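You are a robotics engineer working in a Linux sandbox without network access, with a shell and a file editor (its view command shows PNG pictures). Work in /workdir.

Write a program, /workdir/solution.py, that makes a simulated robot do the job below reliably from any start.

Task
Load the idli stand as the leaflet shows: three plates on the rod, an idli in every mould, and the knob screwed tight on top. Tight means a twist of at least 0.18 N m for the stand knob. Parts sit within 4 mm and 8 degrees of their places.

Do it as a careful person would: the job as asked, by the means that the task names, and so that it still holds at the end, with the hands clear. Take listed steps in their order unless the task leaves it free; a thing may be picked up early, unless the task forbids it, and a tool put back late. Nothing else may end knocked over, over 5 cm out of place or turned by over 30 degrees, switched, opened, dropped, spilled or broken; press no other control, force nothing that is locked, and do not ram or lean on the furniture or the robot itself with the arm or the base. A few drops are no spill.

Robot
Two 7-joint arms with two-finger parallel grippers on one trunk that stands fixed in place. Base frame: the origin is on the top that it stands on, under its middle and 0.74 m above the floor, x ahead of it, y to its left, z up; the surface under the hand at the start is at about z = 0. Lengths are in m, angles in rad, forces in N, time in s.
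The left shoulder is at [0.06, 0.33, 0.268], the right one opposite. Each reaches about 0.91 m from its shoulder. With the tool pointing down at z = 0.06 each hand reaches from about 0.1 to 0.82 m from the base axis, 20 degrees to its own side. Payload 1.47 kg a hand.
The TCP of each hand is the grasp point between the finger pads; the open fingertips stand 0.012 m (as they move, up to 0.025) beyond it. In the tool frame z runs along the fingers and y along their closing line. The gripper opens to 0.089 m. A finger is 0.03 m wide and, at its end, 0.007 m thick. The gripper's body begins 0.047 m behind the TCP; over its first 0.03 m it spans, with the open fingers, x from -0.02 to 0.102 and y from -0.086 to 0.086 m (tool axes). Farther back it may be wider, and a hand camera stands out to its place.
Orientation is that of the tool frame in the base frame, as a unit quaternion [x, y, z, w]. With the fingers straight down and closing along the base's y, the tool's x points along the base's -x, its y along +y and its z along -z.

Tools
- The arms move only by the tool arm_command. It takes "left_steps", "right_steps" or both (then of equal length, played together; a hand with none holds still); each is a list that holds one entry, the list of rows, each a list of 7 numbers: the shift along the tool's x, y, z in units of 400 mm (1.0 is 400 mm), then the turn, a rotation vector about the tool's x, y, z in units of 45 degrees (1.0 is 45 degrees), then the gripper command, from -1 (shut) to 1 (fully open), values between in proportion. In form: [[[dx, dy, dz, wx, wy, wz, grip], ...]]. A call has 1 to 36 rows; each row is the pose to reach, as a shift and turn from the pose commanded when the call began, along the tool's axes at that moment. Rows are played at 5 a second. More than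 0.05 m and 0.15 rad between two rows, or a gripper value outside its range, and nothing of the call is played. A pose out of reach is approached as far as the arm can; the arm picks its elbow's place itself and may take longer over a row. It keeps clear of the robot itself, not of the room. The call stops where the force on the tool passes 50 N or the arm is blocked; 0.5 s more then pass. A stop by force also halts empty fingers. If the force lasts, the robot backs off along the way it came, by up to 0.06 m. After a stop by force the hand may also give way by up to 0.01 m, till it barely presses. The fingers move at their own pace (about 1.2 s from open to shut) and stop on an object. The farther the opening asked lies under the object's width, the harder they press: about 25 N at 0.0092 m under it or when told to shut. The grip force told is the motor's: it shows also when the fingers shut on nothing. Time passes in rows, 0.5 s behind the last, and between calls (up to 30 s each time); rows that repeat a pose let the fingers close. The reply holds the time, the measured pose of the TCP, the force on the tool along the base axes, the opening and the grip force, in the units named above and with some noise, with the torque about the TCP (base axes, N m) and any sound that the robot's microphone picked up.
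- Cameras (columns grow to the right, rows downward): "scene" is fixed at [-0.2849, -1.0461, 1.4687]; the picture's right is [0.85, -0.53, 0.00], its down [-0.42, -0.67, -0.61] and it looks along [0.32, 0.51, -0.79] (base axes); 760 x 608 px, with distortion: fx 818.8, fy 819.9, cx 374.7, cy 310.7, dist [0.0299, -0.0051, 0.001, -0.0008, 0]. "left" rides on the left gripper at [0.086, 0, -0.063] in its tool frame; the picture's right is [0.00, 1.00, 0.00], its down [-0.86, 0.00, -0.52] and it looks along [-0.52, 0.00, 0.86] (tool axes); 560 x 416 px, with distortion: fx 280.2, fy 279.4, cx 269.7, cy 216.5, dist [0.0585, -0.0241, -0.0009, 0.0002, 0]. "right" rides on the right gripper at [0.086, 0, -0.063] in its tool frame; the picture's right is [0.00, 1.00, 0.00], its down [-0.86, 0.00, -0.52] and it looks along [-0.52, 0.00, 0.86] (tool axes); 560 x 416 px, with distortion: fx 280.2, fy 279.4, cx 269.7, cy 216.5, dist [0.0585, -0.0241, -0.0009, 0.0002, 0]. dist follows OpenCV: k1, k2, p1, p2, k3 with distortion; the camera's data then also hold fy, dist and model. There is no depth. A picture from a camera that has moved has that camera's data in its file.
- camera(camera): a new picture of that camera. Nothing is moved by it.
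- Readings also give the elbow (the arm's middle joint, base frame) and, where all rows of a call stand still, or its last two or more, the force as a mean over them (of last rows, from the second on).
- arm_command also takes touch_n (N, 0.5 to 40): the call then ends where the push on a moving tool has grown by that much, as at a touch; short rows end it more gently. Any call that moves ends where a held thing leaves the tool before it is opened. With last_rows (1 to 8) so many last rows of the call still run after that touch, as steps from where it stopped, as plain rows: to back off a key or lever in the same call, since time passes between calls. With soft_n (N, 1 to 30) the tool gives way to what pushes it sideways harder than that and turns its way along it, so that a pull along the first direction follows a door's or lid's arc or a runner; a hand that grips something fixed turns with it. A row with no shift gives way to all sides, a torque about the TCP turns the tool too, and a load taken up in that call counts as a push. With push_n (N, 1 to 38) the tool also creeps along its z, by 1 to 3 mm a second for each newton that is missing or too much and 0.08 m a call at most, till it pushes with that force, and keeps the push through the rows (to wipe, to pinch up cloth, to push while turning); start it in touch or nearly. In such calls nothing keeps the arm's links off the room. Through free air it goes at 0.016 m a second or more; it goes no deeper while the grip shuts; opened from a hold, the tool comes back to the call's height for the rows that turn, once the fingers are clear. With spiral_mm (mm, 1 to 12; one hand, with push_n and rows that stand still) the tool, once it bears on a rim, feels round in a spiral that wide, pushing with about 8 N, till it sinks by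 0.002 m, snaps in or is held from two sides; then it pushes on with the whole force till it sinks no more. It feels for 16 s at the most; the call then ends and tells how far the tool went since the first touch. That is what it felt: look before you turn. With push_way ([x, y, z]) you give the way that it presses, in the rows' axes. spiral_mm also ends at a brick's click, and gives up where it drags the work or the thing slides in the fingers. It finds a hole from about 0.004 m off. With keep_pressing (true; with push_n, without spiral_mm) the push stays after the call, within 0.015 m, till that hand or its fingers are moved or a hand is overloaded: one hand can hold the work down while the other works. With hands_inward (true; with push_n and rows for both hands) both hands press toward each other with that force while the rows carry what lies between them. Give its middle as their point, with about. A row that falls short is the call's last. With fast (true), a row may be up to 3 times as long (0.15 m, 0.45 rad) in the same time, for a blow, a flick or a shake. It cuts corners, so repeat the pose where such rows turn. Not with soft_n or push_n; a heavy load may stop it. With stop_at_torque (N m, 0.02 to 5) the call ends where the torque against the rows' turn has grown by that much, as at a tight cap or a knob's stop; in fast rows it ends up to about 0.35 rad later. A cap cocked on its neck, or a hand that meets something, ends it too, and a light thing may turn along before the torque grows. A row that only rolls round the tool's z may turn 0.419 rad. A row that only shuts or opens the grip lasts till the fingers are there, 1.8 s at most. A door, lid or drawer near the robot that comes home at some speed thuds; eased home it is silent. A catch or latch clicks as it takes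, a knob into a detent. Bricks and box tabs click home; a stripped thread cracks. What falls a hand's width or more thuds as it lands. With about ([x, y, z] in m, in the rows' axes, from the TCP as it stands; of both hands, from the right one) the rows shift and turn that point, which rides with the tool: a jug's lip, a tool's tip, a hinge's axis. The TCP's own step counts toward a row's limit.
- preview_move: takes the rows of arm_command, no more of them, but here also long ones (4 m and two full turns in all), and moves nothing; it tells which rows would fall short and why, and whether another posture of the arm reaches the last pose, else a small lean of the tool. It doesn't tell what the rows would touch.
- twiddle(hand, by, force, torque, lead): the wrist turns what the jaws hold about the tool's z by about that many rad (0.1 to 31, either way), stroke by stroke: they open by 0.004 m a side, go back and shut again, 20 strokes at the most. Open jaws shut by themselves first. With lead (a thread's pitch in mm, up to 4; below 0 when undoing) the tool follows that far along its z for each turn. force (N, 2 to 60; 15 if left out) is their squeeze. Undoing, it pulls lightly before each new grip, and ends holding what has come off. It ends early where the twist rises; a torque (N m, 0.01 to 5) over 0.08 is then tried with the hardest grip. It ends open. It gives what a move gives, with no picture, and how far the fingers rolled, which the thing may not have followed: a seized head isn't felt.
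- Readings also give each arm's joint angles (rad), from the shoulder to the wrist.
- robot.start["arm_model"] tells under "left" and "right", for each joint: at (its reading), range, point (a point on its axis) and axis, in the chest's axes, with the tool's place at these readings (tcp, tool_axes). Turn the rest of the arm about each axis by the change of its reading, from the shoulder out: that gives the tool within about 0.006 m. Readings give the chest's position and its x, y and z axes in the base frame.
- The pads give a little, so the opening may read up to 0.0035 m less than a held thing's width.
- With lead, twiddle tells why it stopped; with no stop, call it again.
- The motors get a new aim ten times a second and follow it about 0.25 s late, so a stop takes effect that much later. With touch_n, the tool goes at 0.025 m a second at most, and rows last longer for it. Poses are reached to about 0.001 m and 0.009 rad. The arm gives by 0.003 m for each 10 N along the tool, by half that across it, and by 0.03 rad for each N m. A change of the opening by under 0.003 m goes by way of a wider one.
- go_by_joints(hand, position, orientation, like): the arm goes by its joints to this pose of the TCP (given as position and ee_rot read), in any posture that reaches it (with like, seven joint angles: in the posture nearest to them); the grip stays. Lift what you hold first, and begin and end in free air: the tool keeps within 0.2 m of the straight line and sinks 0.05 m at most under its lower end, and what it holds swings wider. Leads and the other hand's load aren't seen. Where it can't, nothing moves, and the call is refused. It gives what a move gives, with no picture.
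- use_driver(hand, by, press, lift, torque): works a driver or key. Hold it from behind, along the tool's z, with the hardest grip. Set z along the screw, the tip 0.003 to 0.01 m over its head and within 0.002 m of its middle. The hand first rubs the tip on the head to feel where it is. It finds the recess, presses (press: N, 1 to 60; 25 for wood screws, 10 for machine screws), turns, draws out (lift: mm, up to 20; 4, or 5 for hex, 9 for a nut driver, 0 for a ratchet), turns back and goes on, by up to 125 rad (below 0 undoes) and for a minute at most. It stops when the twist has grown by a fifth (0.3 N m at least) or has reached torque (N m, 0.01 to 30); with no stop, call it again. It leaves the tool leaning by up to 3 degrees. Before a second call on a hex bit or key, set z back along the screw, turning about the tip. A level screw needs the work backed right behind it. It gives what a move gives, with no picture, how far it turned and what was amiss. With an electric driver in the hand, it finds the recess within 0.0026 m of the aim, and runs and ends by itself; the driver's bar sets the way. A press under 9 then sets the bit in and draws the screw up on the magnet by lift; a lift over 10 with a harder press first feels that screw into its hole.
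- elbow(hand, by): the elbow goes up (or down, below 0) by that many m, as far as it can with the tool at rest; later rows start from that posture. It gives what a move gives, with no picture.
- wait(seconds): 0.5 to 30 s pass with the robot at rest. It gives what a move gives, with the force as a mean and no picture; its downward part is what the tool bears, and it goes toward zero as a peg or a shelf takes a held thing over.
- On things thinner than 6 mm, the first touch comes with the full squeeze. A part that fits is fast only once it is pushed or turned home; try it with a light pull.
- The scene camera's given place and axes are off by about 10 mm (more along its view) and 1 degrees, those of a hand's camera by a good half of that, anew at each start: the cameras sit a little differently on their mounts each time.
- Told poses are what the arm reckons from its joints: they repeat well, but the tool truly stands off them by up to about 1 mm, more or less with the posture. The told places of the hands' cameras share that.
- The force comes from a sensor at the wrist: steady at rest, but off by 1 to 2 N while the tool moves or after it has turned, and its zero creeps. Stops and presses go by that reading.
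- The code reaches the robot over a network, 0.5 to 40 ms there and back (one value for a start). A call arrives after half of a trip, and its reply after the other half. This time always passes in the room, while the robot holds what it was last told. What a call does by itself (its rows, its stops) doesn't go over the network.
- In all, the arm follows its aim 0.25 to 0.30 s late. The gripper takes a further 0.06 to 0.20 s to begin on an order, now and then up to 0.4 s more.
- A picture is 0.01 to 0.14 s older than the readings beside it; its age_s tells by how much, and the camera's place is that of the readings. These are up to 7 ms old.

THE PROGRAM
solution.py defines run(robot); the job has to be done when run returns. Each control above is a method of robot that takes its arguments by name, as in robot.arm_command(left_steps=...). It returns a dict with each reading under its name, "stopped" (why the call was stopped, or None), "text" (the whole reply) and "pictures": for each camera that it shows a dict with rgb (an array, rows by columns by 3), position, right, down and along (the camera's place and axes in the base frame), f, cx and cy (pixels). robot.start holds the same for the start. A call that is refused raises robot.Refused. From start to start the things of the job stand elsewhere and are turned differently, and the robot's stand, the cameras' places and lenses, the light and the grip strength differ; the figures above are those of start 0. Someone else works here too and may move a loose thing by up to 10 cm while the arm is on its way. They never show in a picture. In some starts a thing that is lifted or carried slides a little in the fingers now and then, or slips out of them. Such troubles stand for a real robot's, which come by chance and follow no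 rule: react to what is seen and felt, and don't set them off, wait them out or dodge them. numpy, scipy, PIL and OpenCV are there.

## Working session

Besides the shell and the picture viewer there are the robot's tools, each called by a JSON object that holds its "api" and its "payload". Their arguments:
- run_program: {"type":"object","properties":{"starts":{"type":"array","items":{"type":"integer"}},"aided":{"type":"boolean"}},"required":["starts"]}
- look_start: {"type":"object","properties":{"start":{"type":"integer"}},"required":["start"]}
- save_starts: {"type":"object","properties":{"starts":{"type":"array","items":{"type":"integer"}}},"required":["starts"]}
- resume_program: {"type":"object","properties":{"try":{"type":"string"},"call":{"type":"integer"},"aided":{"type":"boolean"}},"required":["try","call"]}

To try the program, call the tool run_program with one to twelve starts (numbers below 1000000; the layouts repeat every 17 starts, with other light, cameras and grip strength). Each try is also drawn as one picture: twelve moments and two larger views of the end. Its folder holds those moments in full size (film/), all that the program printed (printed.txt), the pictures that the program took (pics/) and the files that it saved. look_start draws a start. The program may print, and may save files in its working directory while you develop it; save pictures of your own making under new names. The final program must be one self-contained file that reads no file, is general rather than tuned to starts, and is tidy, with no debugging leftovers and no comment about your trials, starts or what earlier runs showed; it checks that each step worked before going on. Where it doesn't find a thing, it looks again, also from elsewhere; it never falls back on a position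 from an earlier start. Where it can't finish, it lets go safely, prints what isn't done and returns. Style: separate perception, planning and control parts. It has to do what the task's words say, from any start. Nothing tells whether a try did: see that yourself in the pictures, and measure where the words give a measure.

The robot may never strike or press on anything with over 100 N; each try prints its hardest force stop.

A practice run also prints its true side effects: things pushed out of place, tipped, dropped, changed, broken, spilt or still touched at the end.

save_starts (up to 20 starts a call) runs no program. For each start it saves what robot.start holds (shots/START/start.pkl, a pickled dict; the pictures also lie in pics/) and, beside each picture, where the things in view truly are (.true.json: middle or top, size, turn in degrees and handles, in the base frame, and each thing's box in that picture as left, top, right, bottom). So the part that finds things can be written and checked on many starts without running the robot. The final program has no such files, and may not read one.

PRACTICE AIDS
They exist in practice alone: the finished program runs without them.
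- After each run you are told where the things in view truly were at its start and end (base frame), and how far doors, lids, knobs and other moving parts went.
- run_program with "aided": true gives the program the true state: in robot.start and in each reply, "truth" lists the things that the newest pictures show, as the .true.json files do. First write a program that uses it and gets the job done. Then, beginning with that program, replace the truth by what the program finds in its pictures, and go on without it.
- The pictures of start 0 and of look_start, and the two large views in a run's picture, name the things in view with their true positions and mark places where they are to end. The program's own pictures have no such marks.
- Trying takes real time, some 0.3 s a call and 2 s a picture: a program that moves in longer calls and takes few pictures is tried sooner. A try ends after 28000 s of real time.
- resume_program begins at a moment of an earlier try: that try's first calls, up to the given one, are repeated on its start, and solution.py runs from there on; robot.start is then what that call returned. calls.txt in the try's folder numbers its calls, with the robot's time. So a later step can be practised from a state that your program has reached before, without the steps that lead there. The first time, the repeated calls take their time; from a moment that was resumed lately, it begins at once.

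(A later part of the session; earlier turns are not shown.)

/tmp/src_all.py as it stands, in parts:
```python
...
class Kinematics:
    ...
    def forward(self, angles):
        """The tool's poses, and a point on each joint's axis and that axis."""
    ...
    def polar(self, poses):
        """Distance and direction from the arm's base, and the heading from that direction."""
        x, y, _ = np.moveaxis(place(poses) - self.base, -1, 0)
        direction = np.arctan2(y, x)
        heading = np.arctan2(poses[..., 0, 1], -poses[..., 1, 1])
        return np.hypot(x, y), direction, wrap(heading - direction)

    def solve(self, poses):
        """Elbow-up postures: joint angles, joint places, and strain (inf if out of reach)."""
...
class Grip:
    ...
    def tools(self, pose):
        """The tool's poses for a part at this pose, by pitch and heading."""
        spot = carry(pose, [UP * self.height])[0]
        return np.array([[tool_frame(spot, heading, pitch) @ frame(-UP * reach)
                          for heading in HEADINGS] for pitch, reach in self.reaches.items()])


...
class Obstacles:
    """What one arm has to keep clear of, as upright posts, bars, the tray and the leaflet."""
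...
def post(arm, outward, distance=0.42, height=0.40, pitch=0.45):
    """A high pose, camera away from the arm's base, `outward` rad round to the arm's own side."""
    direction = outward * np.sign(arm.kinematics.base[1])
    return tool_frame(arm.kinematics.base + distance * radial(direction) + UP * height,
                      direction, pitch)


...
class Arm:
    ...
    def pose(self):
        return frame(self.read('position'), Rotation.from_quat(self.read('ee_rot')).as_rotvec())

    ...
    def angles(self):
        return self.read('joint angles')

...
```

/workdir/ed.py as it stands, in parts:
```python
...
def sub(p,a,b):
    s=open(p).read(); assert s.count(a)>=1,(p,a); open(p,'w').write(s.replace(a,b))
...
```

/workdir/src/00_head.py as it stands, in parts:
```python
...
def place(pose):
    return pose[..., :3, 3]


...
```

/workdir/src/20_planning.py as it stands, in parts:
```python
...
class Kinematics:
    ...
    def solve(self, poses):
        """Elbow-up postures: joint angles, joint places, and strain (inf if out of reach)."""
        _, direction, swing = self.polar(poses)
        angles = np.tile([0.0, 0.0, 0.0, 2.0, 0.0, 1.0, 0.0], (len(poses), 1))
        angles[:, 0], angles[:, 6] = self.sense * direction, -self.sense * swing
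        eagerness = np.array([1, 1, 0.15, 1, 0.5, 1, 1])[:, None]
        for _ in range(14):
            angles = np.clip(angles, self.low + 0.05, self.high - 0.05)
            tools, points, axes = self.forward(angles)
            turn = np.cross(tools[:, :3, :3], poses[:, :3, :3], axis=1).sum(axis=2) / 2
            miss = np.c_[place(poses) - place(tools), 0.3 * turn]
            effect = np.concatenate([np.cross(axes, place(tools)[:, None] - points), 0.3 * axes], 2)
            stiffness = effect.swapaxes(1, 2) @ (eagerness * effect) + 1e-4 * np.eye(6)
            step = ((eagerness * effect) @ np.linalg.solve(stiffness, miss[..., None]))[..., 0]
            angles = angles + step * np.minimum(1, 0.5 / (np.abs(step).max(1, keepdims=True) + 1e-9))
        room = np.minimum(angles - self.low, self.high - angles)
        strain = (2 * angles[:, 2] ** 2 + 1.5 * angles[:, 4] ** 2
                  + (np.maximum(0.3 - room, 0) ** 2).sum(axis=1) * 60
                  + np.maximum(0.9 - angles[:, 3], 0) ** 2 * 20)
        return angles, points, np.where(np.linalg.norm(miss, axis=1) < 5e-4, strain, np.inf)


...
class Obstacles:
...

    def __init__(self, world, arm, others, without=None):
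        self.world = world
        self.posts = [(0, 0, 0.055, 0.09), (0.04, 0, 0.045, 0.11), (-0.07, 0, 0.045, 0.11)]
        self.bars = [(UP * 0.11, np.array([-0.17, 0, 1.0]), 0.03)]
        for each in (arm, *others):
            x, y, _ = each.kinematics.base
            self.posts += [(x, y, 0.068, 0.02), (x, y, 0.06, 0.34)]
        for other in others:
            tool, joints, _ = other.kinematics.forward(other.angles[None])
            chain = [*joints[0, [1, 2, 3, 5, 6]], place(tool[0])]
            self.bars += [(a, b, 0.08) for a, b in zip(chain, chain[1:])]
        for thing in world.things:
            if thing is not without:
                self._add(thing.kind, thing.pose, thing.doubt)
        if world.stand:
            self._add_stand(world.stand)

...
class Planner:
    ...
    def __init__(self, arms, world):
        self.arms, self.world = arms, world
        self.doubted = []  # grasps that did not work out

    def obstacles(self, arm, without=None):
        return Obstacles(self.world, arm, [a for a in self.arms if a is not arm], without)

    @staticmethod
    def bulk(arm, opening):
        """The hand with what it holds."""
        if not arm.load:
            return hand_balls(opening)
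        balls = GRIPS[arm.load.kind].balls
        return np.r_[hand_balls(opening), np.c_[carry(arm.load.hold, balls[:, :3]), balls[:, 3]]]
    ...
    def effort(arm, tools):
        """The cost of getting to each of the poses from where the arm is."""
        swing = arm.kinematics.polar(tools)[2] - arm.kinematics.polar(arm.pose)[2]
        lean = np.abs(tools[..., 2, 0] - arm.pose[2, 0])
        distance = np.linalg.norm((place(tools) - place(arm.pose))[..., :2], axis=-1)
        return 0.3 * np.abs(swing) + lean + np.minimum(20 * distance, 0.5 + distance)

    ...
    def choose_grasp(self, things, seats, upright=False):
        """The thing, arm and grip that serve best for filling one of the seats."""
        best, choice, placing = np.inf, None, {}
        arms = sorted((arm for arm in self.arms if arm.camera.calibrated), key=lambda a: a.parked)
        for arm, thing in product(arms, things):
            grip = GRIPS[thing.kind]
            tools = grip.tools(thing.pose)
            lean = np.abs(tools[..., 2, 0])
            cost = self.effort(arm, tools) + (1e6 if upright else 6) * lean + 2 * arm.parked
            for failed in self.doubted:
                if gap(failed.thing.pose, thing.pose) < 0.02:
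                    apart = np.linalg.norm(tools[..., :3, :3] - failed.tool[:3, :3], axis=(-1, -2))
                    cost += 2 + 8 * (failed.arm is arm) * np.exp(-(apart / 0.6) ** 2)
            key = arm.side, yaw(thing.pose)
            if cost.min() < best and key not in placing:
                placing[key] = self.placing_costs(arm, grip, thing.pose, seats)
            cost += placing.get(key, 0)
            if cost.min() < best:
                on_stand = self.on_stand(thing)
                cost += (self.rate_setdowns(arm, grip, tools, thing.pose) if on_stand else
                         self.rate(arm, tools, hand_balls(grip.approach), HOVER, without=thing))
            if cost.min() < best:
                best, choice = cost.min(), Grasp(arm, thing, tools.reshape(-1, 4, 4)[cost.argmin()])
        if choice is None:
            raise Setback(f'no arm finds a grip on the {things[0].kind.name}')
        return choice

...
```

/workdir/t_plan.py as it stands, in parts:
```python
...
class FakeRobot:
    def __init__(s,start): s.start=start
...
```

```bash
cd /workdir && cat src/30_control.py; cat build.py ed.py t_common.py t_plan.py
```

```text
# =============================================================================================
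# Control
# =============================================================================================

SHIFT_UNIT, TURN_UNIT, MOST_ROWS = 0.4, np.pi / 4, 36


@dataclass
class Load:
    kind: Kind
    hold: np.ndarray  # its pose in the tool's axes
    source: np.ndarray  # where it was picked up

    def tool_for(self, pose):
        """Where the tool has to be for the load to be at this pose."""
        return pose @ np.linalg.inv(self.hold)

    def nearest(self, tool, pose):
        """Of the three turns of `pose` that look alike, the one nearest to the load's."""
        return turned(pose, UP * THIRD * np.round((yaw(tool @ self.hold) - yaw(pose)) / THIRD))


class Arm:
    """Moves one hand and keeps its newest readings."""

    def __init__(self, robot, side):
        self.robot, self.side, self.reply = robot, side, robot.start
        self.kinematics = Kinematics(robot.start['arm_model'][side], robot.start['chest position'])
        self.camera = Camera()
        self.asked_opening = self.opening
        self.load = None
        self.parked = False

    def read(self, name):
        return np.array(self.reply[f'{self.side}_{name}'], float)

    @property
    def pose(self):
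        return frame(self.read('position'), Rotation.from_quat(self.read('ee_rot')).as_rotvec())

    @property
    def opening(self):
        return float(self.read('opening'))

    @property
    def angles(self):
        return self.read('joint angles')

    def picture(self):
        picture = self.robot.camera(camera=self.side)['pictures'][self.side]
        return View(picture, self.pose, self.opening, self.camera)

    def feel(self):
        """The upward force on the hand at rest, and the torque about the upright."""
        self.reply = self.robot.wait(seconds=0.5)
        return self.read('mean force')[2], self.read('moment')[2]

    def _play(self, moves, **guards):
        """Plays rows of shift and turn in the tool's axes; tells whether a guard ended them."""
        grip = float(np.clip(2 * self.asked_opening / FULL_OPENING - 1, -1, 1))
        rows = [[*map(float, move / np.repeat([SHIFT_UNIT, TURN_UNIT], 3)), grip] for move in moves]
        try:
            self.reply = self.robot.arm_command(**{f'{self.side}_steps': [rows]}, **guards)
        except self.robot.Refused as refusal:
            raise Setback(f'a move was refused ({refusal})') from refusal
        stopped = self.reply['stopped']
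        if self.load and self.opening < GRIPS[self.load.kind].width - 0.0055:
            name, self.load = self.load.kind.name, None
            raise Setback(f'the {name} has slipped out of the {self.side} hand')
        if stopped and not (guards and 'asked' in stopped):
            raise Setback(stopped)
        return bool(stopped)

    def follow(self, poses, rest=0, **guards):
        """Goes through closely spaced poses, then rests for some rows; True if a guard ended it."""
        base, moves, previous = self.pose, [], None
        for pose in [*poses] + [poses[-1]] * rest:
            if len(moves) == MOST_ROWS or np.linalg.norm(turn_of(relative(base, pose))) > 2.8:
                if self._play(moves, **guards):
                    return True
                self._check_arrival(previous, 0.02)
                base, moves = previous, []
            change = relative(base, pose)
            moves.append(np.r_[place(change), turn_of(change)])
            previous = pose
        if self._play(moves, **guards):
            return True
        self._check_arrival(previous, 0.006)
        return False

    def _check_arrival(self, goal, tolerance):
        miss = relative(self.pose, goal)
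        if np.linalg.norm(place(miss)) + 0.1 * np.linalg.norm(turn_of(miss)) > tolerance:
            raise Setback(f'the {self.side} arm fell short of its pose')

    def glide(self, *poses, step=0.04, turn=0.14, rest=0):
        self.follow(in_steps([self.pose, *poses], step, turn), rest)

    def settle(self, goal, tolerance=0.0004):
        """Goes to a nearby pose and takes out what is left of the miss."""
        for _ in range(3):
            self.glide(goal, step=0.015, turn=0.06)
            if gap(self.pose, goal) < tolerance:
                break

    def rise_to(self, height, step=0.03):
        if height > place(self.pose)[2]:
            self.glide(shifted(self.pose, UP * (height - place(self.pose)[2])), step=step)

    def lower(self, depth, touch, gentle=0.0, creep=0.002):
        """Goes straight down, the last stretch slowly; tells whether a touch ended it."""
        start = self.pose
        middle, end = shifted(start, -UP * max(depth - gentle, 0)), shifted(start, -UP * depth)
        return self.follow(in_steps([start, middle], 0.005) + in_steps([middle, end], creep),
                           touch_n=touch)

    def nudge(self, depth):
        """Shifts the aim along the fingers; against something firm this sets the push."""
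        self._play(np.outer([0.25, 0.5, 0.75, 1], [0, 0, depth, 0, 0, 0]))

    def roll(self, angle, pace=0.4, lead=0.0, **guards):
        """Turns about the fingers' axis, following a thread of pitch `lead`."""
        count = max(int(np.ceil(abs(angle) / pace)), 1)
        move = [0, 0, lead * angle / (2 * np.pi), 0, 0, angle]
        return self._play(np.outer(np.arange(1, count + 1) / count, move), **guards)

    def set_fingers(self, opening):
        self.asked_opening = opening
        self._play(np.zeros((1, 6)))

    def release(self):
        opening, self.load = GRIPS[self.load.kind].release, None
        self.set_fingers(opening)

    def unfold(self, goal):
        """Goes to a pose by the joints, into the posture that the planning reckons with."""
        like = self.kinematics.solve(goal[None])[0][0]
        try:
            self.reply = self.robot.go_by_joints(
                hand=self.side, position=place(goal).tolist(), like=like.tolist(),
                orientation=Rotation.from_matrix(goal[:3, :3]).as_quat().tolist())
        except self.robot.Refused as refusal:
            raise Setback(f'a move was refused ({refusal})') from refusal
        self._check_arrival(goal, 0.01)


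import glob,sys
s=''.join(open(f).read() for f in sorted(glob.glob('/workdir/src/[0-9]*.py')))
if 'dev' in sys.argv: s+=open('/workdir/src/dev.py').read()
for a in sys.argv[1:]:
    if a.endswith('.py'): s+=open(a).read()
compile(s,'solution.py','exec'); open('/workdir/solution.py','w').write(s); print(len(s.split('\n')),'lines')
H,P,L,C,J,D=[f'/workdir/src/{n}.py' for n in ('00_head','10_perception','20_planning','30_control','40_job','dev')]
def sub(p,a,b):
    s=open(p).read(); assert s.count(a)>=1,(p,a); open(p,'w').write(s.replace(a,b))
def cut(p,a,b,new):
    s=open(p).read(); i=s.index(a); j=s.index(b,i); open(p,'w').write(s[:i]+new+s[j:])
import pickle,glob,numpy as np,cv2,time,sys,os
from vu import grid
np.set_printoptions(precision=2,suppress=True,linewidth=200)
def load_src(*names):
    return '\n'.join(open(f).read() for f in sorted(glob.glob('/workdir/src/[0-9]*.py')) if not names or os.path.basename(f)[:2] in names)
exec(compile(load_src(),'/tmp/src_all.py','exec')); open('/tmp/src_all.py','w').write(load_src())
RC=Rotation.from_matrix(np.array([[0,1,0],[-0.856,0,-0.517],[-0.517,0,0.856]]).T).as_matrix()
def old_view(path,cam=None,opening=None):
    d=pickle.load(open(path,'rb')); h,p=list(d['pictures'].items())[0]
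    if 'reading' in d:
        r=d['reading']; tool=frame(r[h+'_position'],Rotation.from_quat(r[h+'_ee_rot']).as_rotvec()); opening=r[h+'_opening']
    else:
        R=np.array([p['right'],p['down'],p['along']]).T@RC.T; tool=frame(p['position']-R@CAMERA_PLACE,Rotation.from_matrix(R).as_rotvec())
    v=View(p,tool,opening,cam or Camera()); v.truth=d.get('truth',[]); return v
def draw(v,items=(),scale=1,mask=True):
    im=v.rgb.copy()
    if mask: im[...,2]+=50*(1-v.seen)
    im=cv2.resize(np.clip(im,0,255).astype(np.uint8),None,fx=scale,fy=scale,interpolation=cv2.INTER_CUBIC)
    for kind,f,*txt in items:
        pose=f.pose if isinstance(f,Fit) else f
        pts,_=kind.outline(place(relative(pose,v.pose))); uv=(v.project(carry(pose,pts))+.5)*scale-.5
        for u in uv: cv2.circle(im,tuple(int(round(x)) for x in u),0 if scale==1 else 1,(255,0,0),-1)
        if isinstance(f,Fit):
            for u in f.vents[1]: cv2.circle(im,tuple(int(round((x+.5)*scale-.5)) for x in u),3*scale,(0,0,255),1)
            cv2.putText(im,f'{kind.name[0]} {f.in_view:.2f} {f.match:.2f}'+''.join(txt),tuple(int(x) for x in uv.mean(0)-[35,0]),0,0.4,(255,0,255))
    return im
from t_common import *
class FakeRobot:
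    def __init__(s,start): s.start=start
def setpose(arm,T):
    q,_,c=arm.kinematics.solve(T[None]); arm.reply=dict(arm.reply); h=arm.side
    arm.reply[h+'_position']=place(T); arm.reply[h+'_ee_rot']=Rotation.from_matrix(T[:3,:3]).as_quat(); arm.reply[h+'_joint angles']=q[0]; return c[0]
class FV:
    def doubt(s,p): return 0.001
def layout(L):
    T={}
    for f in [f for n in range(L,57,17) for f in glob.glob(f'shots/{n}/pics/*.true.json')]:
        import json
        for t in json.load(open(f))['things']: T[t['name'],tuple(t['centre'])]=t
    return list(T.values())
def make(L):
    job=Job(FakeRobot(pickle.load(open(f'shots/{L}/start.pkl','rb')))); w=job.world; w.far_edge=.78
    for t in layout(L):
        c=np.array(t['centre']); y=np.radians(t['yaw']); n=t['name']
        if n=='idli plate': w.things.append(Thing(PLATE,frame(c*[1,1,0],UP*(y+np.pi/6)),FV()))
        if n=='frozen idli': w.things.append(Thing(IDLI,frame(c),FV()))
        if n=='stand knob': w.things.append(Thing(KNOB,frame(c*[1,1,0]),FV()))
        if n=='idli stand foot': w.stand=Stand(frame(c*[1,1,0],UP*(y+np.pi/2)),.001)
        if n=='steel tray': w.tray=frame(c*[1,1,0],UP*y)
        if n=='idli stand leaflet': w.leaflet=frame(c*[1,1,0],UP*(y+np.pi/2))@frame([-.0965,0,0])
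    for a in job.arms: setpose(a,post(a,*PARKING)); a.parked=True; a.camera.calibrated=True
    return job
def go(job,arm,T,op):
    for a in job.arms:
        if a is not arm: setpose(a,post(a,*PARKING)); a.parked=True
    arm.parked=False; arm.reply[arm.side+'_opening']=op
    W=np.array(in_steps([arm.pose,*job.planner.way(arm,T,op)],.04)); q,_,c=arm.kinematics.solve(W); setpose(arm,T)
    return ('!%d'%np.isinf(c).sum() if np.isinf(c).any() else '')+('J%.1f'%np.abs(np.diff(q,axis=0)).max() if len(q)>1 and np.abs(np.diff(q,axis=0)).max()>.6 else '')
def desc(arm,T):
    r,a,s=arm.kinematics.polar(T); return f'r{r*100:.0f}s{np.degrees(s):.0f}c{arm.kinematics.solve(T[None])[2][0]:.1f}'
if __name__=='__main__':
  for L in map(int,sys.argv[1:]) if sys.argv[1:] else range(17):
    t0=time.time(); job=make(L); w=job.world; pl=job.planner; st=w.stand; out=[]
    def cycle(kind,seats):
        if not w.loose(kind): out.append('none'); return 0
        g=pl.choose_grasp(w.loose(kind),seats); arm=g.arm; gr=GRIPS[kind]; s=go(job,arm,shifted(g.tool,UP*HOVER),gr.approach)
        room=pl.obstacles(arm,g.thing).clearance(g.tool[None],hand_balls(gr.approach),[0,.01,.03]).min()
        arm.load=Load(kind,relative(g.tool,g.thing.pose),g.thing.pose); w.things.remove(g.thing); setpose(arm,shifted(g.tool,UP*.04))
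        k,turn=pl.choose_setdown(arm,seats); T=arm.load.tool_for(turned(seats[k],UP*turn)); hv=T.copy(); hv[2,3]=.21
        s+=go(job,arm,hv,gr.width); arm.load=None; p=np.arcsin(g.tool[2,0]); c=max(arm.kinematics.solve(np.array([g.tool,T]))[2])
        out.append(kind.name[0]+arm.side[0].upper()+(f'(p{p:.1f} {desc(arm,g.tool)} m{room*1000:.0f}>{desc(arm,T)}{s})' if s or c>1 or room<.005 or (kind is not PLATE and abs(p)>.01) else ''))
        a,T=pl.lookout(job.arms,place(st.top)+UP*.03,.2); out[-1]+=go(job,a,T,.089); return k
    try:
        for lv in range(3):
            cycle(PLATE,[st.shelf(lv,LEAFLET_TURNS[lv])]); st.turns.append(LEAFLET_TURNS[lv]); st.filled=set()
            if lv==0: out.append('cal%s'%[len(pl.calibration_poses(a,place(st.top))) for a in job.arms])
            for i in range(3): st.filled.add(job.free_moulds()[cycle(IDLI,job.free_seats())])
        cycle(KNOB,[frame(place(st.pose)+UP*ROD_TOP)]); a=[a for a in job.arms if not a.parked][0]; setpose(a,tool_frame(place(st.pose)+UP*.176,a.kinematics.polar(st.pose)[1],0)); out.append(str(np.round(pl.free_roll(a),1)))
    except Setback as e: out.append('SETBACK '+str(e))
    print(L,f'{time.time()-t0:.0f}s',' '.join(out))
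```

```bash
cd /workdir && cat src/40_job.py
```

```text
# =============================================================================================
# The job
# =============================================================================================

OVER_ROD = ROD_TOP + 0.05  # a height of the TCP at which the fingers clear the rod and the knob
SEAT_TOLERANCE, TURN_TOLERANCE = 0.0028, np.radians(3.5)
AIMED_TORQUE = 1.65 * TIGHT_TORQUE
FEELING_PATTERN = np.r_[np.zeros((1, 3)), circle(1, 0, 6), circle(2, 0, 12)]


class GiveUp(Exception):
    """A step has failed too often."""


class Job:
    def __init__(self, robot):
        self.arms = [Arm(robot, side) for side in ('left', 'right')]
        self.active = self.arms[0]
        self.world = World()
        self.planner = Planner(self.arms, self.world)
        self.view = None  # the newest look at the table
        self.overviews = {}
        self.strays = []  # idlis that lie on the top plate, but not well in a mould

    @property
    def stand(self):
        return self.world.stand

    def run(self):
        steps = [('finding the parts', self.get_bearings)]
        for level in range(len(LEAFLET_TURNS)):
            steps.append((f'plate {level + 1}', partial(self.add_plate, level)))
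            steps += [(f'idli {count} of plate {level + 1}', partial(self.fill_moulds, count))
                      for count in range(1, len(SEATS) + 1)]
        steps += [('putting the knob on', self.add_knob), ('tightening the knob', self.screw_knob)]
        try:
            while steps:
                self.attempt(*steps[0])
                steps.pop(0)
            print('The stand is loaded and its knob is tight.')
        except GiveUp:
            pass
        finally:
            if steps:
                print('Not done: ' + ', '.join(name for name, _ in steps) + '.')
            self.clear_hands()

    def attempt(self, name, step, tries=6):
        for count in range(tries):
            try:
                if count:
                    self.recover()
                return step()
            except Setback as setback:
                print(f'{name}: {setback}')
        raise GiveUp

    def recover(self):
        """Empties the hand and takes a new look at everything."""
        self.empty_hand()
        if self.stand and self.active.camera.calibrated:
            self.survey(SURVEY)
            self.inspect(thorough=True)

    def empty_hand(self):
        arm = self.active
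        if not arm.load and arm.opening - arm.asked_opening > 0.002:
            arm.set_fingers(arm.opening + 0.01)
        at_stand = self.stand and gap(arm.pose, self.stand.pose) < 0.15
        arm.rise_to(OVER_ROD + 0.02 if at_stand else 0.1, step=0.015)
        if arm.load:
            self.put_back(arm)

    def clear_hands(self):
        for action in (self.empty_hand, self.empty_hand, partial(self.park, self.active)):
            try:
                action()
            except Setback as setback:
                print(f'clearing the hands: {setback}')

    # ----- moving and looking ----------------------------------------------------------------

    def travel(self, arm, goal, opening=None):
        """Brings one hand to a pose, with the other one out of its way."""
        if arm is not self.active:
            self.park(self.active)
        self.active, arm.parked = arm, False
        arm.asked_opening = opening or arm.asked_opening
        arm.glide(*self.planner.way(arm, goal, arm.asked_opening), rest=1)

    def park(self, arm):
        if not arm.parked:
            self.travel(arm, post(arm, *PARKING))
            self.restore_posture(arm)
            arm.parked = True

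    @staticmethod
    def restore_posture(arm):
        if np.abs(arm.angles - arm.kinematics.solve(arm.pose[None])[0]).max() > 0.3:
            arm.unfold(arm.pose)

    def look(self, arm):
        """Takes a picture and updates the load and the world; tells whether the stand showed."""
        self.view = arm.picture()
        if arm.load:
            arm.load.hold = regard_load(self.view, arm.load.kind, arm.load.hold)
        return self.world.take_in(self.view)

    def look_at_stand(self, arm):
        """Measures the stand from where the hand is; tells how far it has moved."""
        before = self.stand.pose
        if not self.look(arm):
            raise Setback('the stand does not show where it was')
        return gap(before, self.stand.pose)

    def survey(self, posts, arms=None, until=lambda: False):
        for arm in arms or sorted(self.arms, key=lambda arm: arm is not self.active):
            for settings in posts:
                if until():
                    return
                self.travel(arm, post(arm, *settings), FULL_OPENING)
                self.look(arm)
                self.overviews[arm.side, settings] = self.view

    def search(self, name, found):
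        """Looks round, from more and more places, until `found` gives something."""
        for posts in (SURVEY, SEARCH):
            self.survey(posts, until=found)
        if not found():
            raise Setback(f'no {name} is to be seen')
        return found()

    def get_bearings(self):
        for arm in sorted(self.arms, key=lambda arm: -abs(place(arm.pose)[1])):
            arm.rise_to(LEAFLET_HEIGHT + 0.09)
            arm.unfold(post(arm, *PARKING))
            arm.parked = True
        self.survey(SURVEY, self.arms[::-1])
        self.world.map_fixtures(self.overviews.values())
        self.search('stand', lambda: self.stand)
        plates = self.search('plate', partial(self.world.loose, PLATE))
        arm, plate = min(product(self.arms, plates),
                         key=lambda pair: abs(pair[0].kinematics.polar(pair[1].pose)[0] - 0.42))
        self.calibrate(arm, plate.pose)
        if not arm.camera.calibrated:
            raise Setback('no plate can be seen from enough sides to calibrate a camera')

    def calibrate(self, arm, plate):
        """Finds how a camera sits on its hand, by looking at one plate from several sides."""
        poses = self.planner.calibration_poses(arm, place(plate))
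        if not poses:
            return
        sightings = []
        for tool in poses:
            self.travel(arm, tool, FULL_OPENING)
            view = arm.picture()
            fit = fit_plate(view, plate, slack(0.02, 0.01, 0.03), 0.035)
            if len(fit.vents[0]) >= 9:
                sightings.append((view, fit))
        mount = solve_mount(sightings, place(plate)[2])
        if mount is None:
            raise Setback(f'the views of the {arm.side} camera on the plate do not agree')
        arm.camera.mount, arm.camera.calibrated = mount, True
        self.survey(SURVEY, [arm])
        self.world.map_fixtures(self.overviews.values())

    def calibrate_on_stand(self):
        for arm in self.arms:
            if not arm.camera.calibrated and not self.stand.filled:
                self.calibrate(arm, self.stand.top)

    def inspect(self, thorough=False):
        """Looks down on the stand and notes what it really carries."""
        arms = [arm for arm in self.arms if arm.camera.calibrated]
        for distance in (0.2, 0.3, 0.36):
            arm, tool = self.planner.lookout(arms, place(self.stand.top) + UP * 0.03, distance)
            self.travel(arm, tool, FULL_OPENING)
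            view = arm.picture()
            if self.stand.take_new_plate(view) or self.stand.find(view):
                self.strays = self.stand.check_moulds(view, SEAT_TOLERANCE, thorough)
                self.stand.has_knob = self.stand.knob_height(view) is not None
                return
        raise Setback('the stand does not show where it was')

    # ----- picking up and putting back -------------------------------------------------------

    def fetch(self, kind, seats):
        """Picks up a loose part that can be brought to one of the seats; gives the arm."""
        for _ in range(8):
            things = self.search(kind.name, partial(self.world.loose, kind))
            grasp = self.planner.choose_grasp(things, seats())
            arm, hover = grasp.arm, shifted(grasp.tool, UP * HOVER)
            if (grasp.thing.view.tool is self.view.tool and arm is self.active
                    and np.linalg.norm(place(hover) - place(self.view.tool)) < 0.025):
                return self.take(grasp)
            self.travel(arm, hover, GRIPS[kind].approach)
            self.world.things.remove(grasp.thing)
            self.look(arm)
            if not any(gap(thing.pose, hover) < 0.04 for thing in self.world.loose(kind)):
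                arm.rise_to(0.26)
                self.look(arm)
        raise Setback(f'no {kind.name} is found where it was seen before')

    def take(self, grasp):
        """Comes down on a part and shuts the fingers on it; gives the arm."""
        arm, thing, grip = grasp.arm, grasp.thing, GRIPS[grasp.thing.kind]
        on_stand = self.planner.on_stand(thing)
        depth = OVER_ROD - place(grasp.tool)[2] if on_stand else HOVER
        self.planner.doubted.append(grasp)
        self.travel(arm, shifted(grasp.tool, UP * depth), grip.approach)
        depth = place(arm.pose)[2] - place(grasp.tool)[2]
        by_touch = 0.012 if on_stand and thing.kind is IDLI else 0.0
        if arm.lower(depth - by_touch, touch=5):
            raise Setback(f'the fingers met something on the way down to the {thing.kind.name}')
        if by_touch:
            # The fingertips feel for the plate, then leave room for their advance in shutting.
            advance = fingertip(grip.width) - fingertip(grip.approach)
            arm.lower(by_touch + advance, touch=1.5, gentle=1.0, creep=0.001)
            arm.rise_to(place(arm.pose)[2] + advance)
        arm.set_fingers(grip.squeeze)
        if abs(arm.opening - grip.width) > 0.004:
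            raise Setback(f'the fingers did not shut on the {thing.kind.name}')
        self.planner.doubted.pop()
        hold = relative(arm.pose, thing.pose)
        hold[1, 3] = 0.0
        arm.load = Load(thing.kind, hold, thing.pose)
        if not on_stand:
            self.world.things.remove(thing)
            arm.rise_to(place(arm.pose)[2] + 0.04, step=0.015)
        return arm

    def put_back(self, arm):
        """Sets the load down on a free spot of the table."""
        self.travel(arm, self.planner.free_spot(arm))
        self.look(arm)
        arm.lower(HOVER + 0.004, touch=4, gentle=0.012)
        arm.release()
        arm.rise_to(place(arm.pose)[2] + HOVER)

    # ----- plates ----------------------------------------------------------------------------

    def add_plate(self, level):
        def shelf():
            return self.stand.shelf(level, LEAFLET_TURNS[level])

        if len(self.stand.turns) == level:
            if level:
                self.fill_moulds(len(SEATS))
            arm = self.fetch(PLATE, lambda: [shelf()])
            self.thread_plate(arm, shelf)
            self.seat_plate(arm, shelf())
        for _ in range(3):
            if len(self.stand.turns) == level:
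                raise Setback('the plate does not show on the stand')
            if abs(self.stand.turns[level] - LEAFLET_TURNS[level]) < TURN_TOLERANCE:
                return self.calibrate_on_stand()
            plate = Thing(PLATE, self.stand.top, self.view)
            self.stand.forget_top()
            self.seat_plate(self.take(self.planner.choose_grasp([plate], [shelf()])), shelf())
        raise Setback('the plate does not stay turned as the leaflet shows')

    def thread_plate(self, arm, shelf):
        """Finds the stand past the held plate and slides the plate down over the rod."""
        def over_rod():
            _, turn = self.planner.choose_setdown(arm, [shelf()])
            return frame(place(self.stand.pose) + UP * (ROD_TOP + 0.02), UP * (yaw(shelf()) + turn))

        self.look(arm)
        for _ in range(3):
            self.travel(arm, self.planner.peek(arm, arm.load.tool_for(over_rod()), self.view))
            if self.look_at_stand(arm) < 0.02:
                break
        self.travel(arm, arm.load.tool_for(over_rod()))
        self.look(arm)
        self.feel_for_rod(arm, arm.load.nearest(arm.pose, shelf()), FEELING_PATTERN[:7] * 0.0022,
                          0.018)

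    def feel_for_rod(self, arm, pose, offsets, depth):
        """Lowers the load, turned as `pose`, at one offset after another until the rod is in it."""
        for offset in offsets:
            over = frame(place(self.stand.pose) + offset + UP * (ROD_TOP + 0.004), UP * yaw(pose))
            arm.settle(arm.load.tool_for(over))
            height = place(arm.pose)[2]
            arm.lower(depth + 0.009, touch=5, gentle=1.0)
            if ROD_TOP - place(arm.pose @ arm.load.hold)[2] > depth:
                return
            arm.rise_to(height, step=0.01)
            self.look(arm)
        raise Setback(f'the {arm.load.kind.name} does not find the rod')

    def seat_plate(self, arm, shelf):
        """Lowers a plate along the rod, levels and turns it, and lets go when it bears."""
        def height():
            return place(arm.pose @ arm.load.hold)[2] - place(shelf)[2]

        for _ in range(5):
            stuck = height() > 0.008 and arm.lower(height() - 0.006, touch=6)
            self.look(arm)
            plate, goal = arm.pose @ arm.load.hold, arm.load.nearest(arm.pose, shelf)
            error = turn_of(goal @ np.linalg.inv(plate))
            if np.linalg.norm(error) > np.radians(1.2):
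                arm.glide(turned(arm.pose, error, carry(plate, [UP * PLATE_HEIGHT / 2])[0]),
                          step=0.005, turn=0.04)
            if not stuck:
                break
        touched = arm.lower(min(height(), 0.012) + 0.004, touch=3, gentle=1.0, creep=0.0012)
        if not touched or height() > 0.003:
            raise Setback(f'the plate does not bear on its place ({height() * 1000:+.0f} mm)')
        arm.release()
        arm.rise_to(OVER_ROD)
        self.inspect()

    # ----- idlis -----------------------------------------------------------------------------

    def free_moulds(self):
        return sorted(set(range(len(SEATS))) - self.stand.filled)

    def free_seats(self):
        return [self.stand.seat(mould) for mould in self.free_moulds()]

    def fill_moulds(self, count):
        """Goes on until so many of the top plate's moulds hold a well seated idli."""
        for _ in range(4):
            if len(self.stand.filled) >= count:
                return
            if self.strays:
                arm = self.take(self.planner.choose_grasp(self.strays, self.free_seats()))
                arm.rise_to(OVER_ROD, step=0.02)
            else:
                arm = self.fetch(IDLI, self.free_seats)
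            self.seat_idli(arm)
        if len(self.stand.filled) < count:
            raise Setback('the idli does not settle in its mould')

    def seat_idli(self, arm):
        def tool_at(height):
            return arm.load.tool_for(shifted(turned(self.stand.seat(mould), UP * turn), UP * height))

        for _ in range(3):
            index, turn = self.planner.choose_setdown(arm, self.free_seats())
            mould = self.free_moulds()[index]
            high = OVER_ROD - place(tool_at(0))[2]
            self.travel(arm, tool_at(high))
            if self.look_at_stand(arm) < 0.003:
                break
        if arm.follow(in_steps([arm.pose, tool_at(0.02)], 0.005), rest=1, touch_n=5):
            raise Setback('the hand met something on the way down to the mould')
        self.look(arm)
        if gap(arm.pose, tool_at(0.02)) > 0.008:
            raise Setback('the mould is no longer under the idli')
        arm.settle(tool_at(0.012), 0.0006)
        arm.lower(0.014, touch=1.5, gentle=1.0, creep=0.001)
        arm.release()
        arm.rise_to(OVER_ROD)
        self.stand.filled.add(mould)
        self.inspect()

    # ----- the knob --------------------------------------------------------------------------

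    def add_knob(self):
        def rod_tip():
            return frame(place(self.stand.pose) + UP * ROD_TOP)

        if self.stand.has_knob:
            return
        self.fill_moulds(len(SEATS))
        arm = self.fetch(KNOB, lambda: [rod_tip()])
        for _ in range(3):
            _, turn = self.planner.choose_setdown(arm, [rod_tip()])
            over = shifted(turned(rod_tip(), UP * turn), UP * 0.025)
            self.travel(arm, arm.load.tool_for(over))
            if self.look_at_stand(arm) < 0.02:
                break
        self.feel_for_rod(arm, over, FEELING_PATTERN * 0.0012, 0.0032)
        arm.release()
        self.stand.has_knob = True

    def knob_height(self, arm):
        """How far the knob still stands over the top plate's sleeve, as the camera sees it."""
        height = self.stand.knob_height(arm.picture())
        if height is None:
            raise Setback('the knob does not show on the rod')
        return height

    def screw_knob(self):
        """Runs the knob down its thread stroke by stroke, then tightens it."""
        self.add_knob()
        arm = self.straddle_knob()
        grip, stalls = GRIPS[KNOB], 0
        back, ahead = self.planner.free_roll(arm)
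        stroke = min(ahead - back, 1.5 * np.pi)
        arm.roll(back)
        self.knob_height(arm)
        for _ in range(int(2 * (ROD_TOP - STACK_TOP) / THREAD_PITCH * 2 * np.pi / stroke)):
            start, parts = arm.angles[6], int(stroke / 1.6) + 1
            with self.holding_knob(arm, 0.0015):
                stalled = any(arm.roll(stroke / parts, 0.15, THREAD_PITCH, stop_at_torque=0.08)
                              for _ in range(parts))
            arm.roll(arm.kinematics.sense * (start - arm.angles[6]))
            if stalled and self.knob_height(arm) < 0.0015 and self.tighten(arm):
                arm.set_fingers(grip.approach)
                arm.rise_to(OVER_ROD + 0.03)
                return
            stalls += stalled
            if stalls > 4:
                break
        raise Setback('the knob does not run down to the top plate')

    def straddle_knob(self):
        """Brings open, upright fingers round the knob on the rod; gives the arm."""
        arm, grip = self.active, GRIPS[KNOB]
        if arm.pose[2, 2] < -0.9995 and place(arm.pose)[2] < OVER_ROD - 0.01:
            return arm
        arm.rise_to(OVER_ROD + 0.03)
        self.inspect()
        seat = frame(place(self.stand.pose) + UP * (STACK_TOP + 0.005))
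        grasp = self.planner.choose_grasp([Thing(KNOB, seat, self.view)], [seat], upright=True)
        self.travel(grasp.arm, shifted(grasp.tool, UP * 0.04), grip.approach)
        grasp.arm.settle(shifted(grasp.tool, UP * 0.03))
        if grasp.arm.lower(0.03, touch=5):
            raise Setback('the fingers met something on the way down to the knob')
        return grasp.arm

    @contextmanager
    def holding_knob(self, arm, press):
        """Grips the knob and presses the stand to the table, so that it doesn't turn along."""
        grip = GRIPS[KNOB]
        arm.set_fingers(grip.squeeze)
        if abs(arm.opening - grip.width) > 0.004:
            raise Setback('the fingers did not shut on the knob')
        arm.nudge(press)
        yield
        arm.nudge(-press)
        arm.set_fingers(grip.release)

    def tighten(self, arm):
        """Turns on in small steps until the wrist feels the torque; tells whether it did."""
        start, torque = arm.angles[6], 0.0
        with self.holding_knob(arm, 0.007):
            _, slack_torque = arm.feel()
            for _ in range(24):
                arm.roll(0.05, 0.025, THREAD_PITCH)
                torque = arm.read('moment')[2] - slack_torque
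                if torque >= AIMED_TORQUE:
                    torque = arm.feel()[1] - slack_torque
                    if torque >= AIMED_TORQUE:
                        break
        if torque < 1.3 * TIGHT_TORQUE:
            arm.roll(arm.kinematics.sense * (start - arm.angles[6]))
            return False
        print(f'The knob has taken {torque:.2f} N m.')
        return True


def run(robot):
    Job(robot).run()
```

```bash
cd /workdir && cat > /tmp/e.py <<'EOF'
from ed import *
sub(L,'''    def __init__(self, world, arm, others, without=None):
        self.world = world
        self.posts = [(0, 0, 0.055, 0.09), (0.04, 0, 0.045, 0.11), (-0.07, 0, 0.045, 0.11)]
        self.bars = [(UP * 0.11, np.array([-0.17, 0, 1.0]), 0.03)]
        for each in (arm, *others):
            x, y, _ = each.kinematics.base
            self.posts += [(x, y, 0.068, 0.02), (x, y, 0.06, 0.34)]
        for other in others:
            tool, joints, _ = other.kinematics.forward(other.angles[None])
            chain = [*joints[0, [1, 2, 3, 5, 6]], place(tool[0])]
            self.bars += [(a, b, 0.08) for a, b in zip(chain, chain[1:])]
''','''    def __init__(self, world, bases, parked_arm, without=None):
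        self.world = world
        self.posts = [(0, 0, 0.055, 0.09), (0.04, 0, 0.045, 0.11), (-0.07, 0, 0.045, 0.11)]
        for x, y, _ in bases:
            self.posts += [(x, y, 0.068, 0.02), (x, y, 0.06, 0.34)]
        self.bars = [(UP * 0.11, np.array([-0.17, 0, 1.0]), 0.03)]
        self.bars += [(a, b, 0.08) for a, b in zip(parked_arm, parked_arm[1:])]
''')
sub(L,'''        self.doubted = []  # grasps that did not work out

    def obstacles(self, arm, without=None):
        return Obstacles(self.world, arm, [a for a in self.arms if a is not arm], without)
''','''        self.doubted = []  # grasps that did not work out
        self.other_arm = {}  # the other arm's joints: it is parked while this one moves
        for arm, other in zip(arms, arms[::-1]):
            tool = post(other, *PARKING)
            joints = other.kinematics.solve(tool[None])[1]
            self.other_arm[arm] = [*joints[0, [1, 2, 3, 5, 6]], place(tool)]

    def obstacles(self, arm, without=None):
        bases = [each.kinematics.base for each in self.arms]
        return Obstacles(self.world, bases, self.other_arm[arm], without)
''')
EOF
PYTHONPATH=. python3 /tmp/e.py && python3 t_plan.py
```

```text
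0 8s pR cal[5, 5] iR iR iR pR iR(p0.2 r23s-142c0.6 m21>r33s-146c0.0) iR iR(p0.0 r24s-123c2.0 m12>r40s-81c0.0) pR iR(p-0.5 r17s5c0.0 m12>r43s3c0.0) iR(p-0.5 r14s2c0.4 m27>r36s-32c0.1) iR(p0.2 r34s-39c0.5 m5>r35s-80c0.1) kR [-2.7  2.7]
1 10s pR(p0.5 r41s-0c0.0 m21>r28s124c0.3J1.6) cal[5, 5] iR iR iR(p0.0 r38s39c0.0 m8>r24s46c2.1) pR iR(p0.4 r18s138c1.2 m15>r29s140c0.1) iR(p0.0 r29s146c0.0 m4>r32s66c0.0) iR(p0.0 r29s71c0.1 m14>r24s109c1.4) pR(p0.5 r78s17c0.1 m2>r28s107c0.3) iR(p0.0 r47s36c0.0 m4>r28s45c0.0) iR iR(p0.2 r38s43c0.4 m5>r32s14c0.1) kR [-2.7  2.7]
2 7s pL cal[5, 5] iL iL iL(p0.2 r53s-82c0.2 m28>r30s76c0.3) pL iL(p-0.2 r67s94c0.1 m12>r34s90c0.1) iR iR(p-0.4 r19s-1c0.2 m31>r43s-1c0.0) pR(p0.5 r81s37c2.1 m32>r38s17c0.8) iR iR(p0.0 r27s-68c0.5 m5>r38s-64c0.0) iR(p0.2 r35s-52c0.5 m5>r43s-55c0.1) kR [-2.7  2.7]
3 9s pL cal[5, 5] iL iL iL(p0.2 r75s14c0.0 m47>r44s137c0.0) pL iL iR iR pR iR iR(p0.0 r47s166c1.1 m7>r52s155c0.0) iR(p0.0 r45s147c0.0 m4>r46s101c0.0) kR [-2.7  2.7]
4 10s pR cal[5, 5] iR iR iR pL iL iL(p-0.2 r50s64c0.1 m9>r24s-29c0.0) iL(p0.2 r48s116c0.1 m5>r18s151c1.9) pL(p0.5 r46s106c0.5 m2>r22s-86c0.6J0.7) iL iL(p0.4 r62s7c0.0 m7>r22s99c0.4) iL(p0.2 r45s81c0.2 m5>r20s-151c0.3) kL [-2.7  2.7]
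5 7s pL(p0.5 r48s2c0.0 m77>r44s-130c0.2J1.6) cal[5, 5] iL iL iL(p0.2 r72s15c0.0 m13>r48s144c0.0) pL iL iL(p-0.2 r74s144c0.0 m17>r39s143c0.1) iR pL iR iR(p0.0 r27s40c0.7 m4>r39s46c0.0) iR kR(p0.3 r22s134c0.2 m24>r41s145c0.0) [-2.7  2.7]
6 7s pL cal[5, 5] iL iL iL pL iL(p-0.2 r72s139c0.0 m33>r33s137c0.1) iL(p-0.2 r74s147c0.0 m12>r39s131c0.2) iR pR iR(p-0.2 r33s-141c0.5 m6>r32s-148c0.1) iR(p-0.5 r15s-0c0.2 m26>r41s-0c0.0) iR(p0.2 r40s28c0.3 m5>r36s50c0.1) kR [-2.7  2.7]
7 8s pL cal[5, 5] iL iL(p0.2 r74s-55c0.5 m18>r59s46c0.1) iR(p0.4 r44s-2c0.0 m114>r21s129c0.2) pR iR(p0.0 r38s148c0.0 m16>r25s151c1.0) iR(p0.2 r25s143c0.1 m42>r22s103c1.7) iR(p0.2 r42s113c0.1 m52>r17s-149c2.9) pR iR iR(p0.2 r55s-141c0.0 m70>r21s-113c0.7) iR(p0.4 r21s-132c0.3 m93>r18s137c0.1) kR [-2.7  2.7]
8 7s pL cal[5, 5] iL iL iL pL iL iL(p0.2 r54s-114c0.1 m21>r47s-122c0.1) iR pR iR(p0.2 r25s143c0.1 m17>r45s152c0.0) iR(p0.4 r18s142c1.4 m36>r40s129c0.1) iR(p0.0 r42s73c0.0 m2>r37s80c0.0) kR(p-0.3 r36s72c0.4 m11>r41s74c0.2) [-2.7  2.7]
9 8s pR cal[5, 5] iR iR iR(p0.4 r22s-136c0.2 m22>r43s-151c0.4) pR iR(p0.0 r32s-114c0.0 m5>r40s-100c0.0) iR(p0.2 r46s-7c0.0 m7>r33s-3c0.0) iR(p0.4 r46s-3c0.0 m16>r42s-127c0.1) pR iL(p0.2 r51s-7c0.0 m15>r41s1c0.0) iL(p0.2 r62s-26c0.0 m14>r35s-37c0.1) iL(p0.4 r67s85c0.3 m6>r35s98c0.3) kL [-2.7  2.7]
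10 11s pR cal[5, 5] iR iR iR pR iR iR(p0.2 r46s-8c0.0 m7>r43s-12c0.0) iR(p0.2 r33s39c0.5 m6>r35s31c0.1) pR(p0.5 r55s-143c0.1 m2>r40s-102c0.4) iL(p0.2 r63s-26c0.0 m10>r51s-22c0.0) iL(p-0.4 r59s22c0.0 m7>r44s28c0.0) iL(p0.4 r77s-25c0.1 m4>r44s-28c0.4) kL [-2.7  2.7]
11 8s pL cal[5, 5] iL iL(p0.4 r49s141c0.1 m52>r22s127c0.2) iR pR iR iR iR pL iL iL(p0.0 r58s-147c0.0 m16>r22s-130c1.6) iL(p0.2 r64s-25c0.0 m19>r20s148c0.3) kL [-2.7  2.7]
12 9s pL cal[5, 5] iL iL(p-0.2 r60s124c0.1 m28>r50s132c0.2) iR pR iR iR iR pR iR iR(p-0.5 r16s-14c0.0 m54>r31s-16c0.0) iR(p0.4 r23s130c0.2 m4>r37s95c0.3) kR [-2.7  2.7]
13 12s pL cal[5, 5] iL iL iL(p-0.2 r56s83c0.1 m13>r42s20c0.0) pL iL(p0.4 r51s147c0.1 m11>r39s146c0.1) iL iL(p0.0 r49s68c0.0 m4>r40s74c0.0) pL(p0.5 r52s112c0.4 m2>r37s130c0.2) iL iL(p0.4 r64s-67c0.4 m7>r41s-10c0.1) iL(p0.2 r75s-14c0.0 m5>r34s25c0.0) kL(p0.3 r25s-83c1.3 m8>r37s-87c0.2) [-2.7  2.7]
14 9s pR cal[5, 5] iR iR iR pR iR iL iL(p0.4 r53s-56c0.8 m13>r39s-15c0.4) pL iL(p0.4 r61s-35c0.5 m9>r37s-8c0.1) iL(p0.2 r71s-68c0.1 m5>r45s-65c0.1) iL(p0.2 r71s-8c0.0 m64>r44s30c0.1) kL [-2.7  2.7]
15 10s pL cal[5, 5] iL iL iL(p0.0 r60s-43c0.0 m11>r26s-45c1.2) pL iL iL(p-0.2 r55s145c0.1 m24>r30s103c0.2) iR pR(p0.5 r76s-37c0.4 m2>r42s144c0.1) iR(p0.0 r57s119c0.0 m4>r46s136c0.0) iR iR(p0.4 r21s134c0.3 m5>r38s97c0.3) kR [-2.7  2.7]
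16 10s pR cal[5, 5] iR iR iR pR iR iR(p0.2 r26s144c0.1 m22>r36s156c0.4) iR(p0.2 r24s155c0.9 m12>r42s89c0.1) pL iL(p-0.2 r58s127c0.1 m20>r45s145c0.1) iL(p-0.4 r74s125c0.2 m16>r38s154c0.3) iR(p0.2 r45s-3c0.0 m7>r37s-16c0.0) kR(p-0.3 r50s-15c0.0 m19>r41s-10c0.0) [-2.7  2.7]
```

```bash
cd /workdir && cat > /tmp/e.py <<'EOF'
from ed import *
sub(L,"        _, direction, swing = self.polar(poses)\n        angles = np.tile","        distance, direction, swing = self.polar(poses)\n        angles = np.tile")
sub(L,'''                  + np.maximum(0.9 - angles[:, 3], 0) ** 2 * 20)
''','''                  + np.maximum(distance - 0.55, 0) ** 2 * 60
                  + np.maximum(np.abs(swing) - 2.0, 0) ** 2 * 2)
''')
sub(L,"(1e6 if upright else 6) * lean + 2 * arm.parked","(1e6 if upright else 10) * lean + 0.7 * arm.parked")
sub(L,'''        lean = np.abs(tools[..., 2, 0] - arm.pose[2, 0])
        distance = np.linalg.norm((place(tools) - place(arm.pose))[..., :2], axis=-1)
        return 0.3 * np.abs(swing) + lean + np.minimum(20 * distance, 0.5 + distance)''','''        lean = np.abs(tools[..., 2, 0] - arm.pose[2, 0])
        distance = np.linalg.norm((place(tools) - place(arm.pose))[..., :2], axis=-1)
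        return 0.15 * np.abs(swing) + lean + np.minimum(20 * distance, 0.5 + distance)''')
EOF
PYTHONPATH=. python3 /tmp/e.py && (python3 t_plan.py 0 1 2 3 4 5 6 7 8 > /tmp/a.txt & python3 t_plan.py 9 10 11 12 13 14 15 16 > /tmp/b.txt; wait; cat /tmp/a.txt /tmp/b.txt)
```

```text
0 13s pR(p0.5 r52s1c0.0 m90>r38s-105c0.5J0.8) cal[5, 5] iR iR iL pL iL iR iR pL iL(p0.0 r69s-13c1.2 m7>r45s-16c0.0) iR(p0.2 r34s-39c0.5 m5>r35s-33c0.1) iR(p-0.5 r14s2c0.4 m27>r43s3c0.0) kR [-2.7  2.7]
1 13s pR(p0.5 r41s-0c0.0 m21>r28s-118c0.3J1.5) cal[5, 5] iR iR iR(p0.0 r38s39c0.0 m8>r24s46c2.1) pR iL(p0.2 r55s-82c0.1 m15>r54s-80c0.1) iR(p0.0 r29s-34c0.0 m4>r28s-41c0.0) iR pL(p0.5 r40s-1c0.0 m2>r54s12c0.6) iR(p0.0 r47s36c0.0 m4>r32s14c0.0) iR iR(p-0.4 r18s1c0.2 m22>r25s1c0.0) kR [-2.7  2.7]
2 10s pL cal[5, 5] iL iL iR pR(p0.5 r59s3c0.2 m58>r38s-73c1.0) iR iL(p0.2 r53s8c0.0 m21>r34s16c0.0) iL(p-0.2 r67s94c0.9 m12>r27s23c0.0) pL iL(p0.0 r68s7c1.0 m5>r36s7c0.0) iL(p0.2 r76s-12c2.7 m28>r29s-45c0.2) iR(p0.2 r35s-52c0.5 m5>r38s-49c0.1) kR [-2.7  2.7]
3 11s pL cal[5, 5] iL iR iR pR iR iR iR pL iL(p0.0 r71s-130c1.7 m7>r36s-115c0.0) iR(p-0.2 r22s3c0.6 m39>r52s5c0.0) iR(p0.0 r45s57c0.0 m5>r46s56c0.0) kR [-2.7  2.7]
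4 15s pL cal[5, 5] iL iR iR pL iL iL(p0.0 r50s-116c0.0 m7>r24s-105c1.4) iR(p0.0 r63s44c0.4 m4>r59s30c0.1) pL(p0.5 r46s106c0.5 m2>r22s-86c0.6J0.7) iL iL(p0.0 r45s-99c0.0 m4>r22s-98c1.5) iL(p0.0 r45s-84c0.0 m30>r19s-91c2.9) kL [-2.7  2.7]
5 11s pL cal[5, 5] iL iL iR pR iR iR iR pL iL iR(p0.0 r27s40c0.7 m4>r45s39c0.0) iR kL [-2.7  2.7]
6 12s pL cal[5, 5] iL iL iL pL iR iR iR pR iR(p0.2 r33s100c0.2 m6>r32s77c0.1) iR(p0.2 r40s28c0.3 m5>r40s15c0.0) iR(p-0.5 r15s-0c0.2 m26>r37s48c0.2) kR [-2.7  2.7]
7 11s pL cal[5, 5] iL iR(p0.2 r44s-2c0.0 m109>r21s129c1.8) iL(p0.2 r74s-55c2.2 m18>r59s46c0.2) pL iR(p0.0 r55s-6c0.0 m53>r25s1c1.0) iR(p0.0 r42s113c0.0 m37>r22s103c3.1) iR(p-0.2 r25s23c0.0 m16>r17s17c2.5) pR iR iR(p0.0 r46s69c0.0 m16>r21s68c2.0) iR(p-0.2 r21s4c1.1 m106>r17s-14c0.9) kR [-2.7  2.7]
8 10s pL cal[5, 5] iL iL iL pL iR iR iR(p0.0 r25s97c1.7 m13>r44s71c0.0) pL iL(p0.2 r54s6c0.0 m33>r51s-4c0.0) iR(p-0.4 r18s5c0.3 m32>r46s1c0.0) iR(p0.0 r42s73c0.0 m2>r39s68c0.0) kR(p0.3 r36s-108c0.4 m11>r41s-121c0.1) [-2.7  2.7]
9 12s pL cal[5, 5] iL iR iR pR iL(p0.2 r51s-7c0.0 m15>r39s-23c0.1) iL(p0.2 r62s-26c0.3 m14>r40s10c0.0) iR(p-0.2 r22s-0c0.7 m26>r42s8c0.0) pL(p0.5 r26s117c0.4 m151>r36s32c1.0) iR(p0.2 r46s-7c0.0 m7>r43s-1c0.0) iR(p0.4 r46s-3c0.0 m16>r35s20c0.4) iR(p0.2 r40s14c0.1 m5>r37s-39c0.1) kR [-2.7  2.7]
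10 12s pL cal[5, 5] iL iL iR pL iR iR(p0.2 r46s-8c0.0 m7>r35s1c0.0) iL(p0.2 r63s-26c0.5 m10>r41s-8c0.0) pL(p0.5 r26s113c0.4 m2>r47s149c0.8) iL(p0.2 r62s121c0.4 m6>r45s123c0.1) iL(p-0.2 r59s22c0.1 m5>r51s23c0.0) iR(p-0.4 r17s9c0.5 m5>r38s-21c0.0) kR [-2.7  2.7]
11 8s pL cal[5, 5] iL iR iR pL iL iL(p0.0 r39s-113c0.0 m12>r24s-107c1.2) iR pL iL iL(p0.0 r58s-102c0.0 m18>r22s-100c1.6) iR kR [-2.7  2.7]
12 11s pL cal[5, 5] iR iR iR pR iR iR iR pR iL(p0.2 r60s-10c0.2 m13>r50s-3c0.0) iR(p-0.4 r16s0c1.2 m57>r31s-2c0.0) iR(p0.4 r23s130c0.3 m4>r39s122c0.2) kR [-2.7  2.7]
13 18s pL cal[5, 5] iL iL iL(p0.2 r56s-97c0.1 m13>r42s140c0.4) pL iL iR iR(p0.0 r31s8c0.0 m4>r48s28c0.0) pL(p0.5 r52s112c0.4 m2>r37s130c0.3) iR iR(p0.0 r53s-13c0.0 m4>r43s-33c0.0) iR kR(p0.3 r54s-99c0.3 m9>r46s-118c0.1) [-2.7  2.7]
14 12s pR cal[5, 5] iR iR iR pR iR iL iL(p0.4 r53s-56c0.8 m13>r39s-15c0.4) pL iL(p0.4 r61s-35c0.7 m9>r37s-8c0.1) iR(p0.0 r27s45c0.4 m4>r28s33c0.0) iR kR [-2.7  2.7]
15 12s pL cal[5, 5] iL iL iR pL iL iR iR(p0.0 r57s119c0.0 m4>r44s86c0.0) pL(p0.5 r48s-129c0.4 m2>r29s-106c0.3) iL iL(p0.2 r55s-80c0.1 m14>r27s-74c0.1) iL(p0.0 r63s-118c0.3 m4>r33s-129c0.1) kL [-2.7  2.7]
16 11s pL(p0.5 r45s3c0.0 m77>r40s-4c0.3!1) cal[5, 5] iL iL iR pR(p0.5 r53s-0c0.0 m74>r40s88c0.7J0.8) iR iR iL pL iL(p-0.2 r58s112c0.2 m21>r38s91c0.1) iR(p0.2 r45s-3c0.0 m7>r44s4c0.0) iR(p-0.4 r16s0c1.4 m21>r39s41c0.1) kR(p0.3 r50s120c0.2 m10>r40s111c0.2) [-2.7  2.7]
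```

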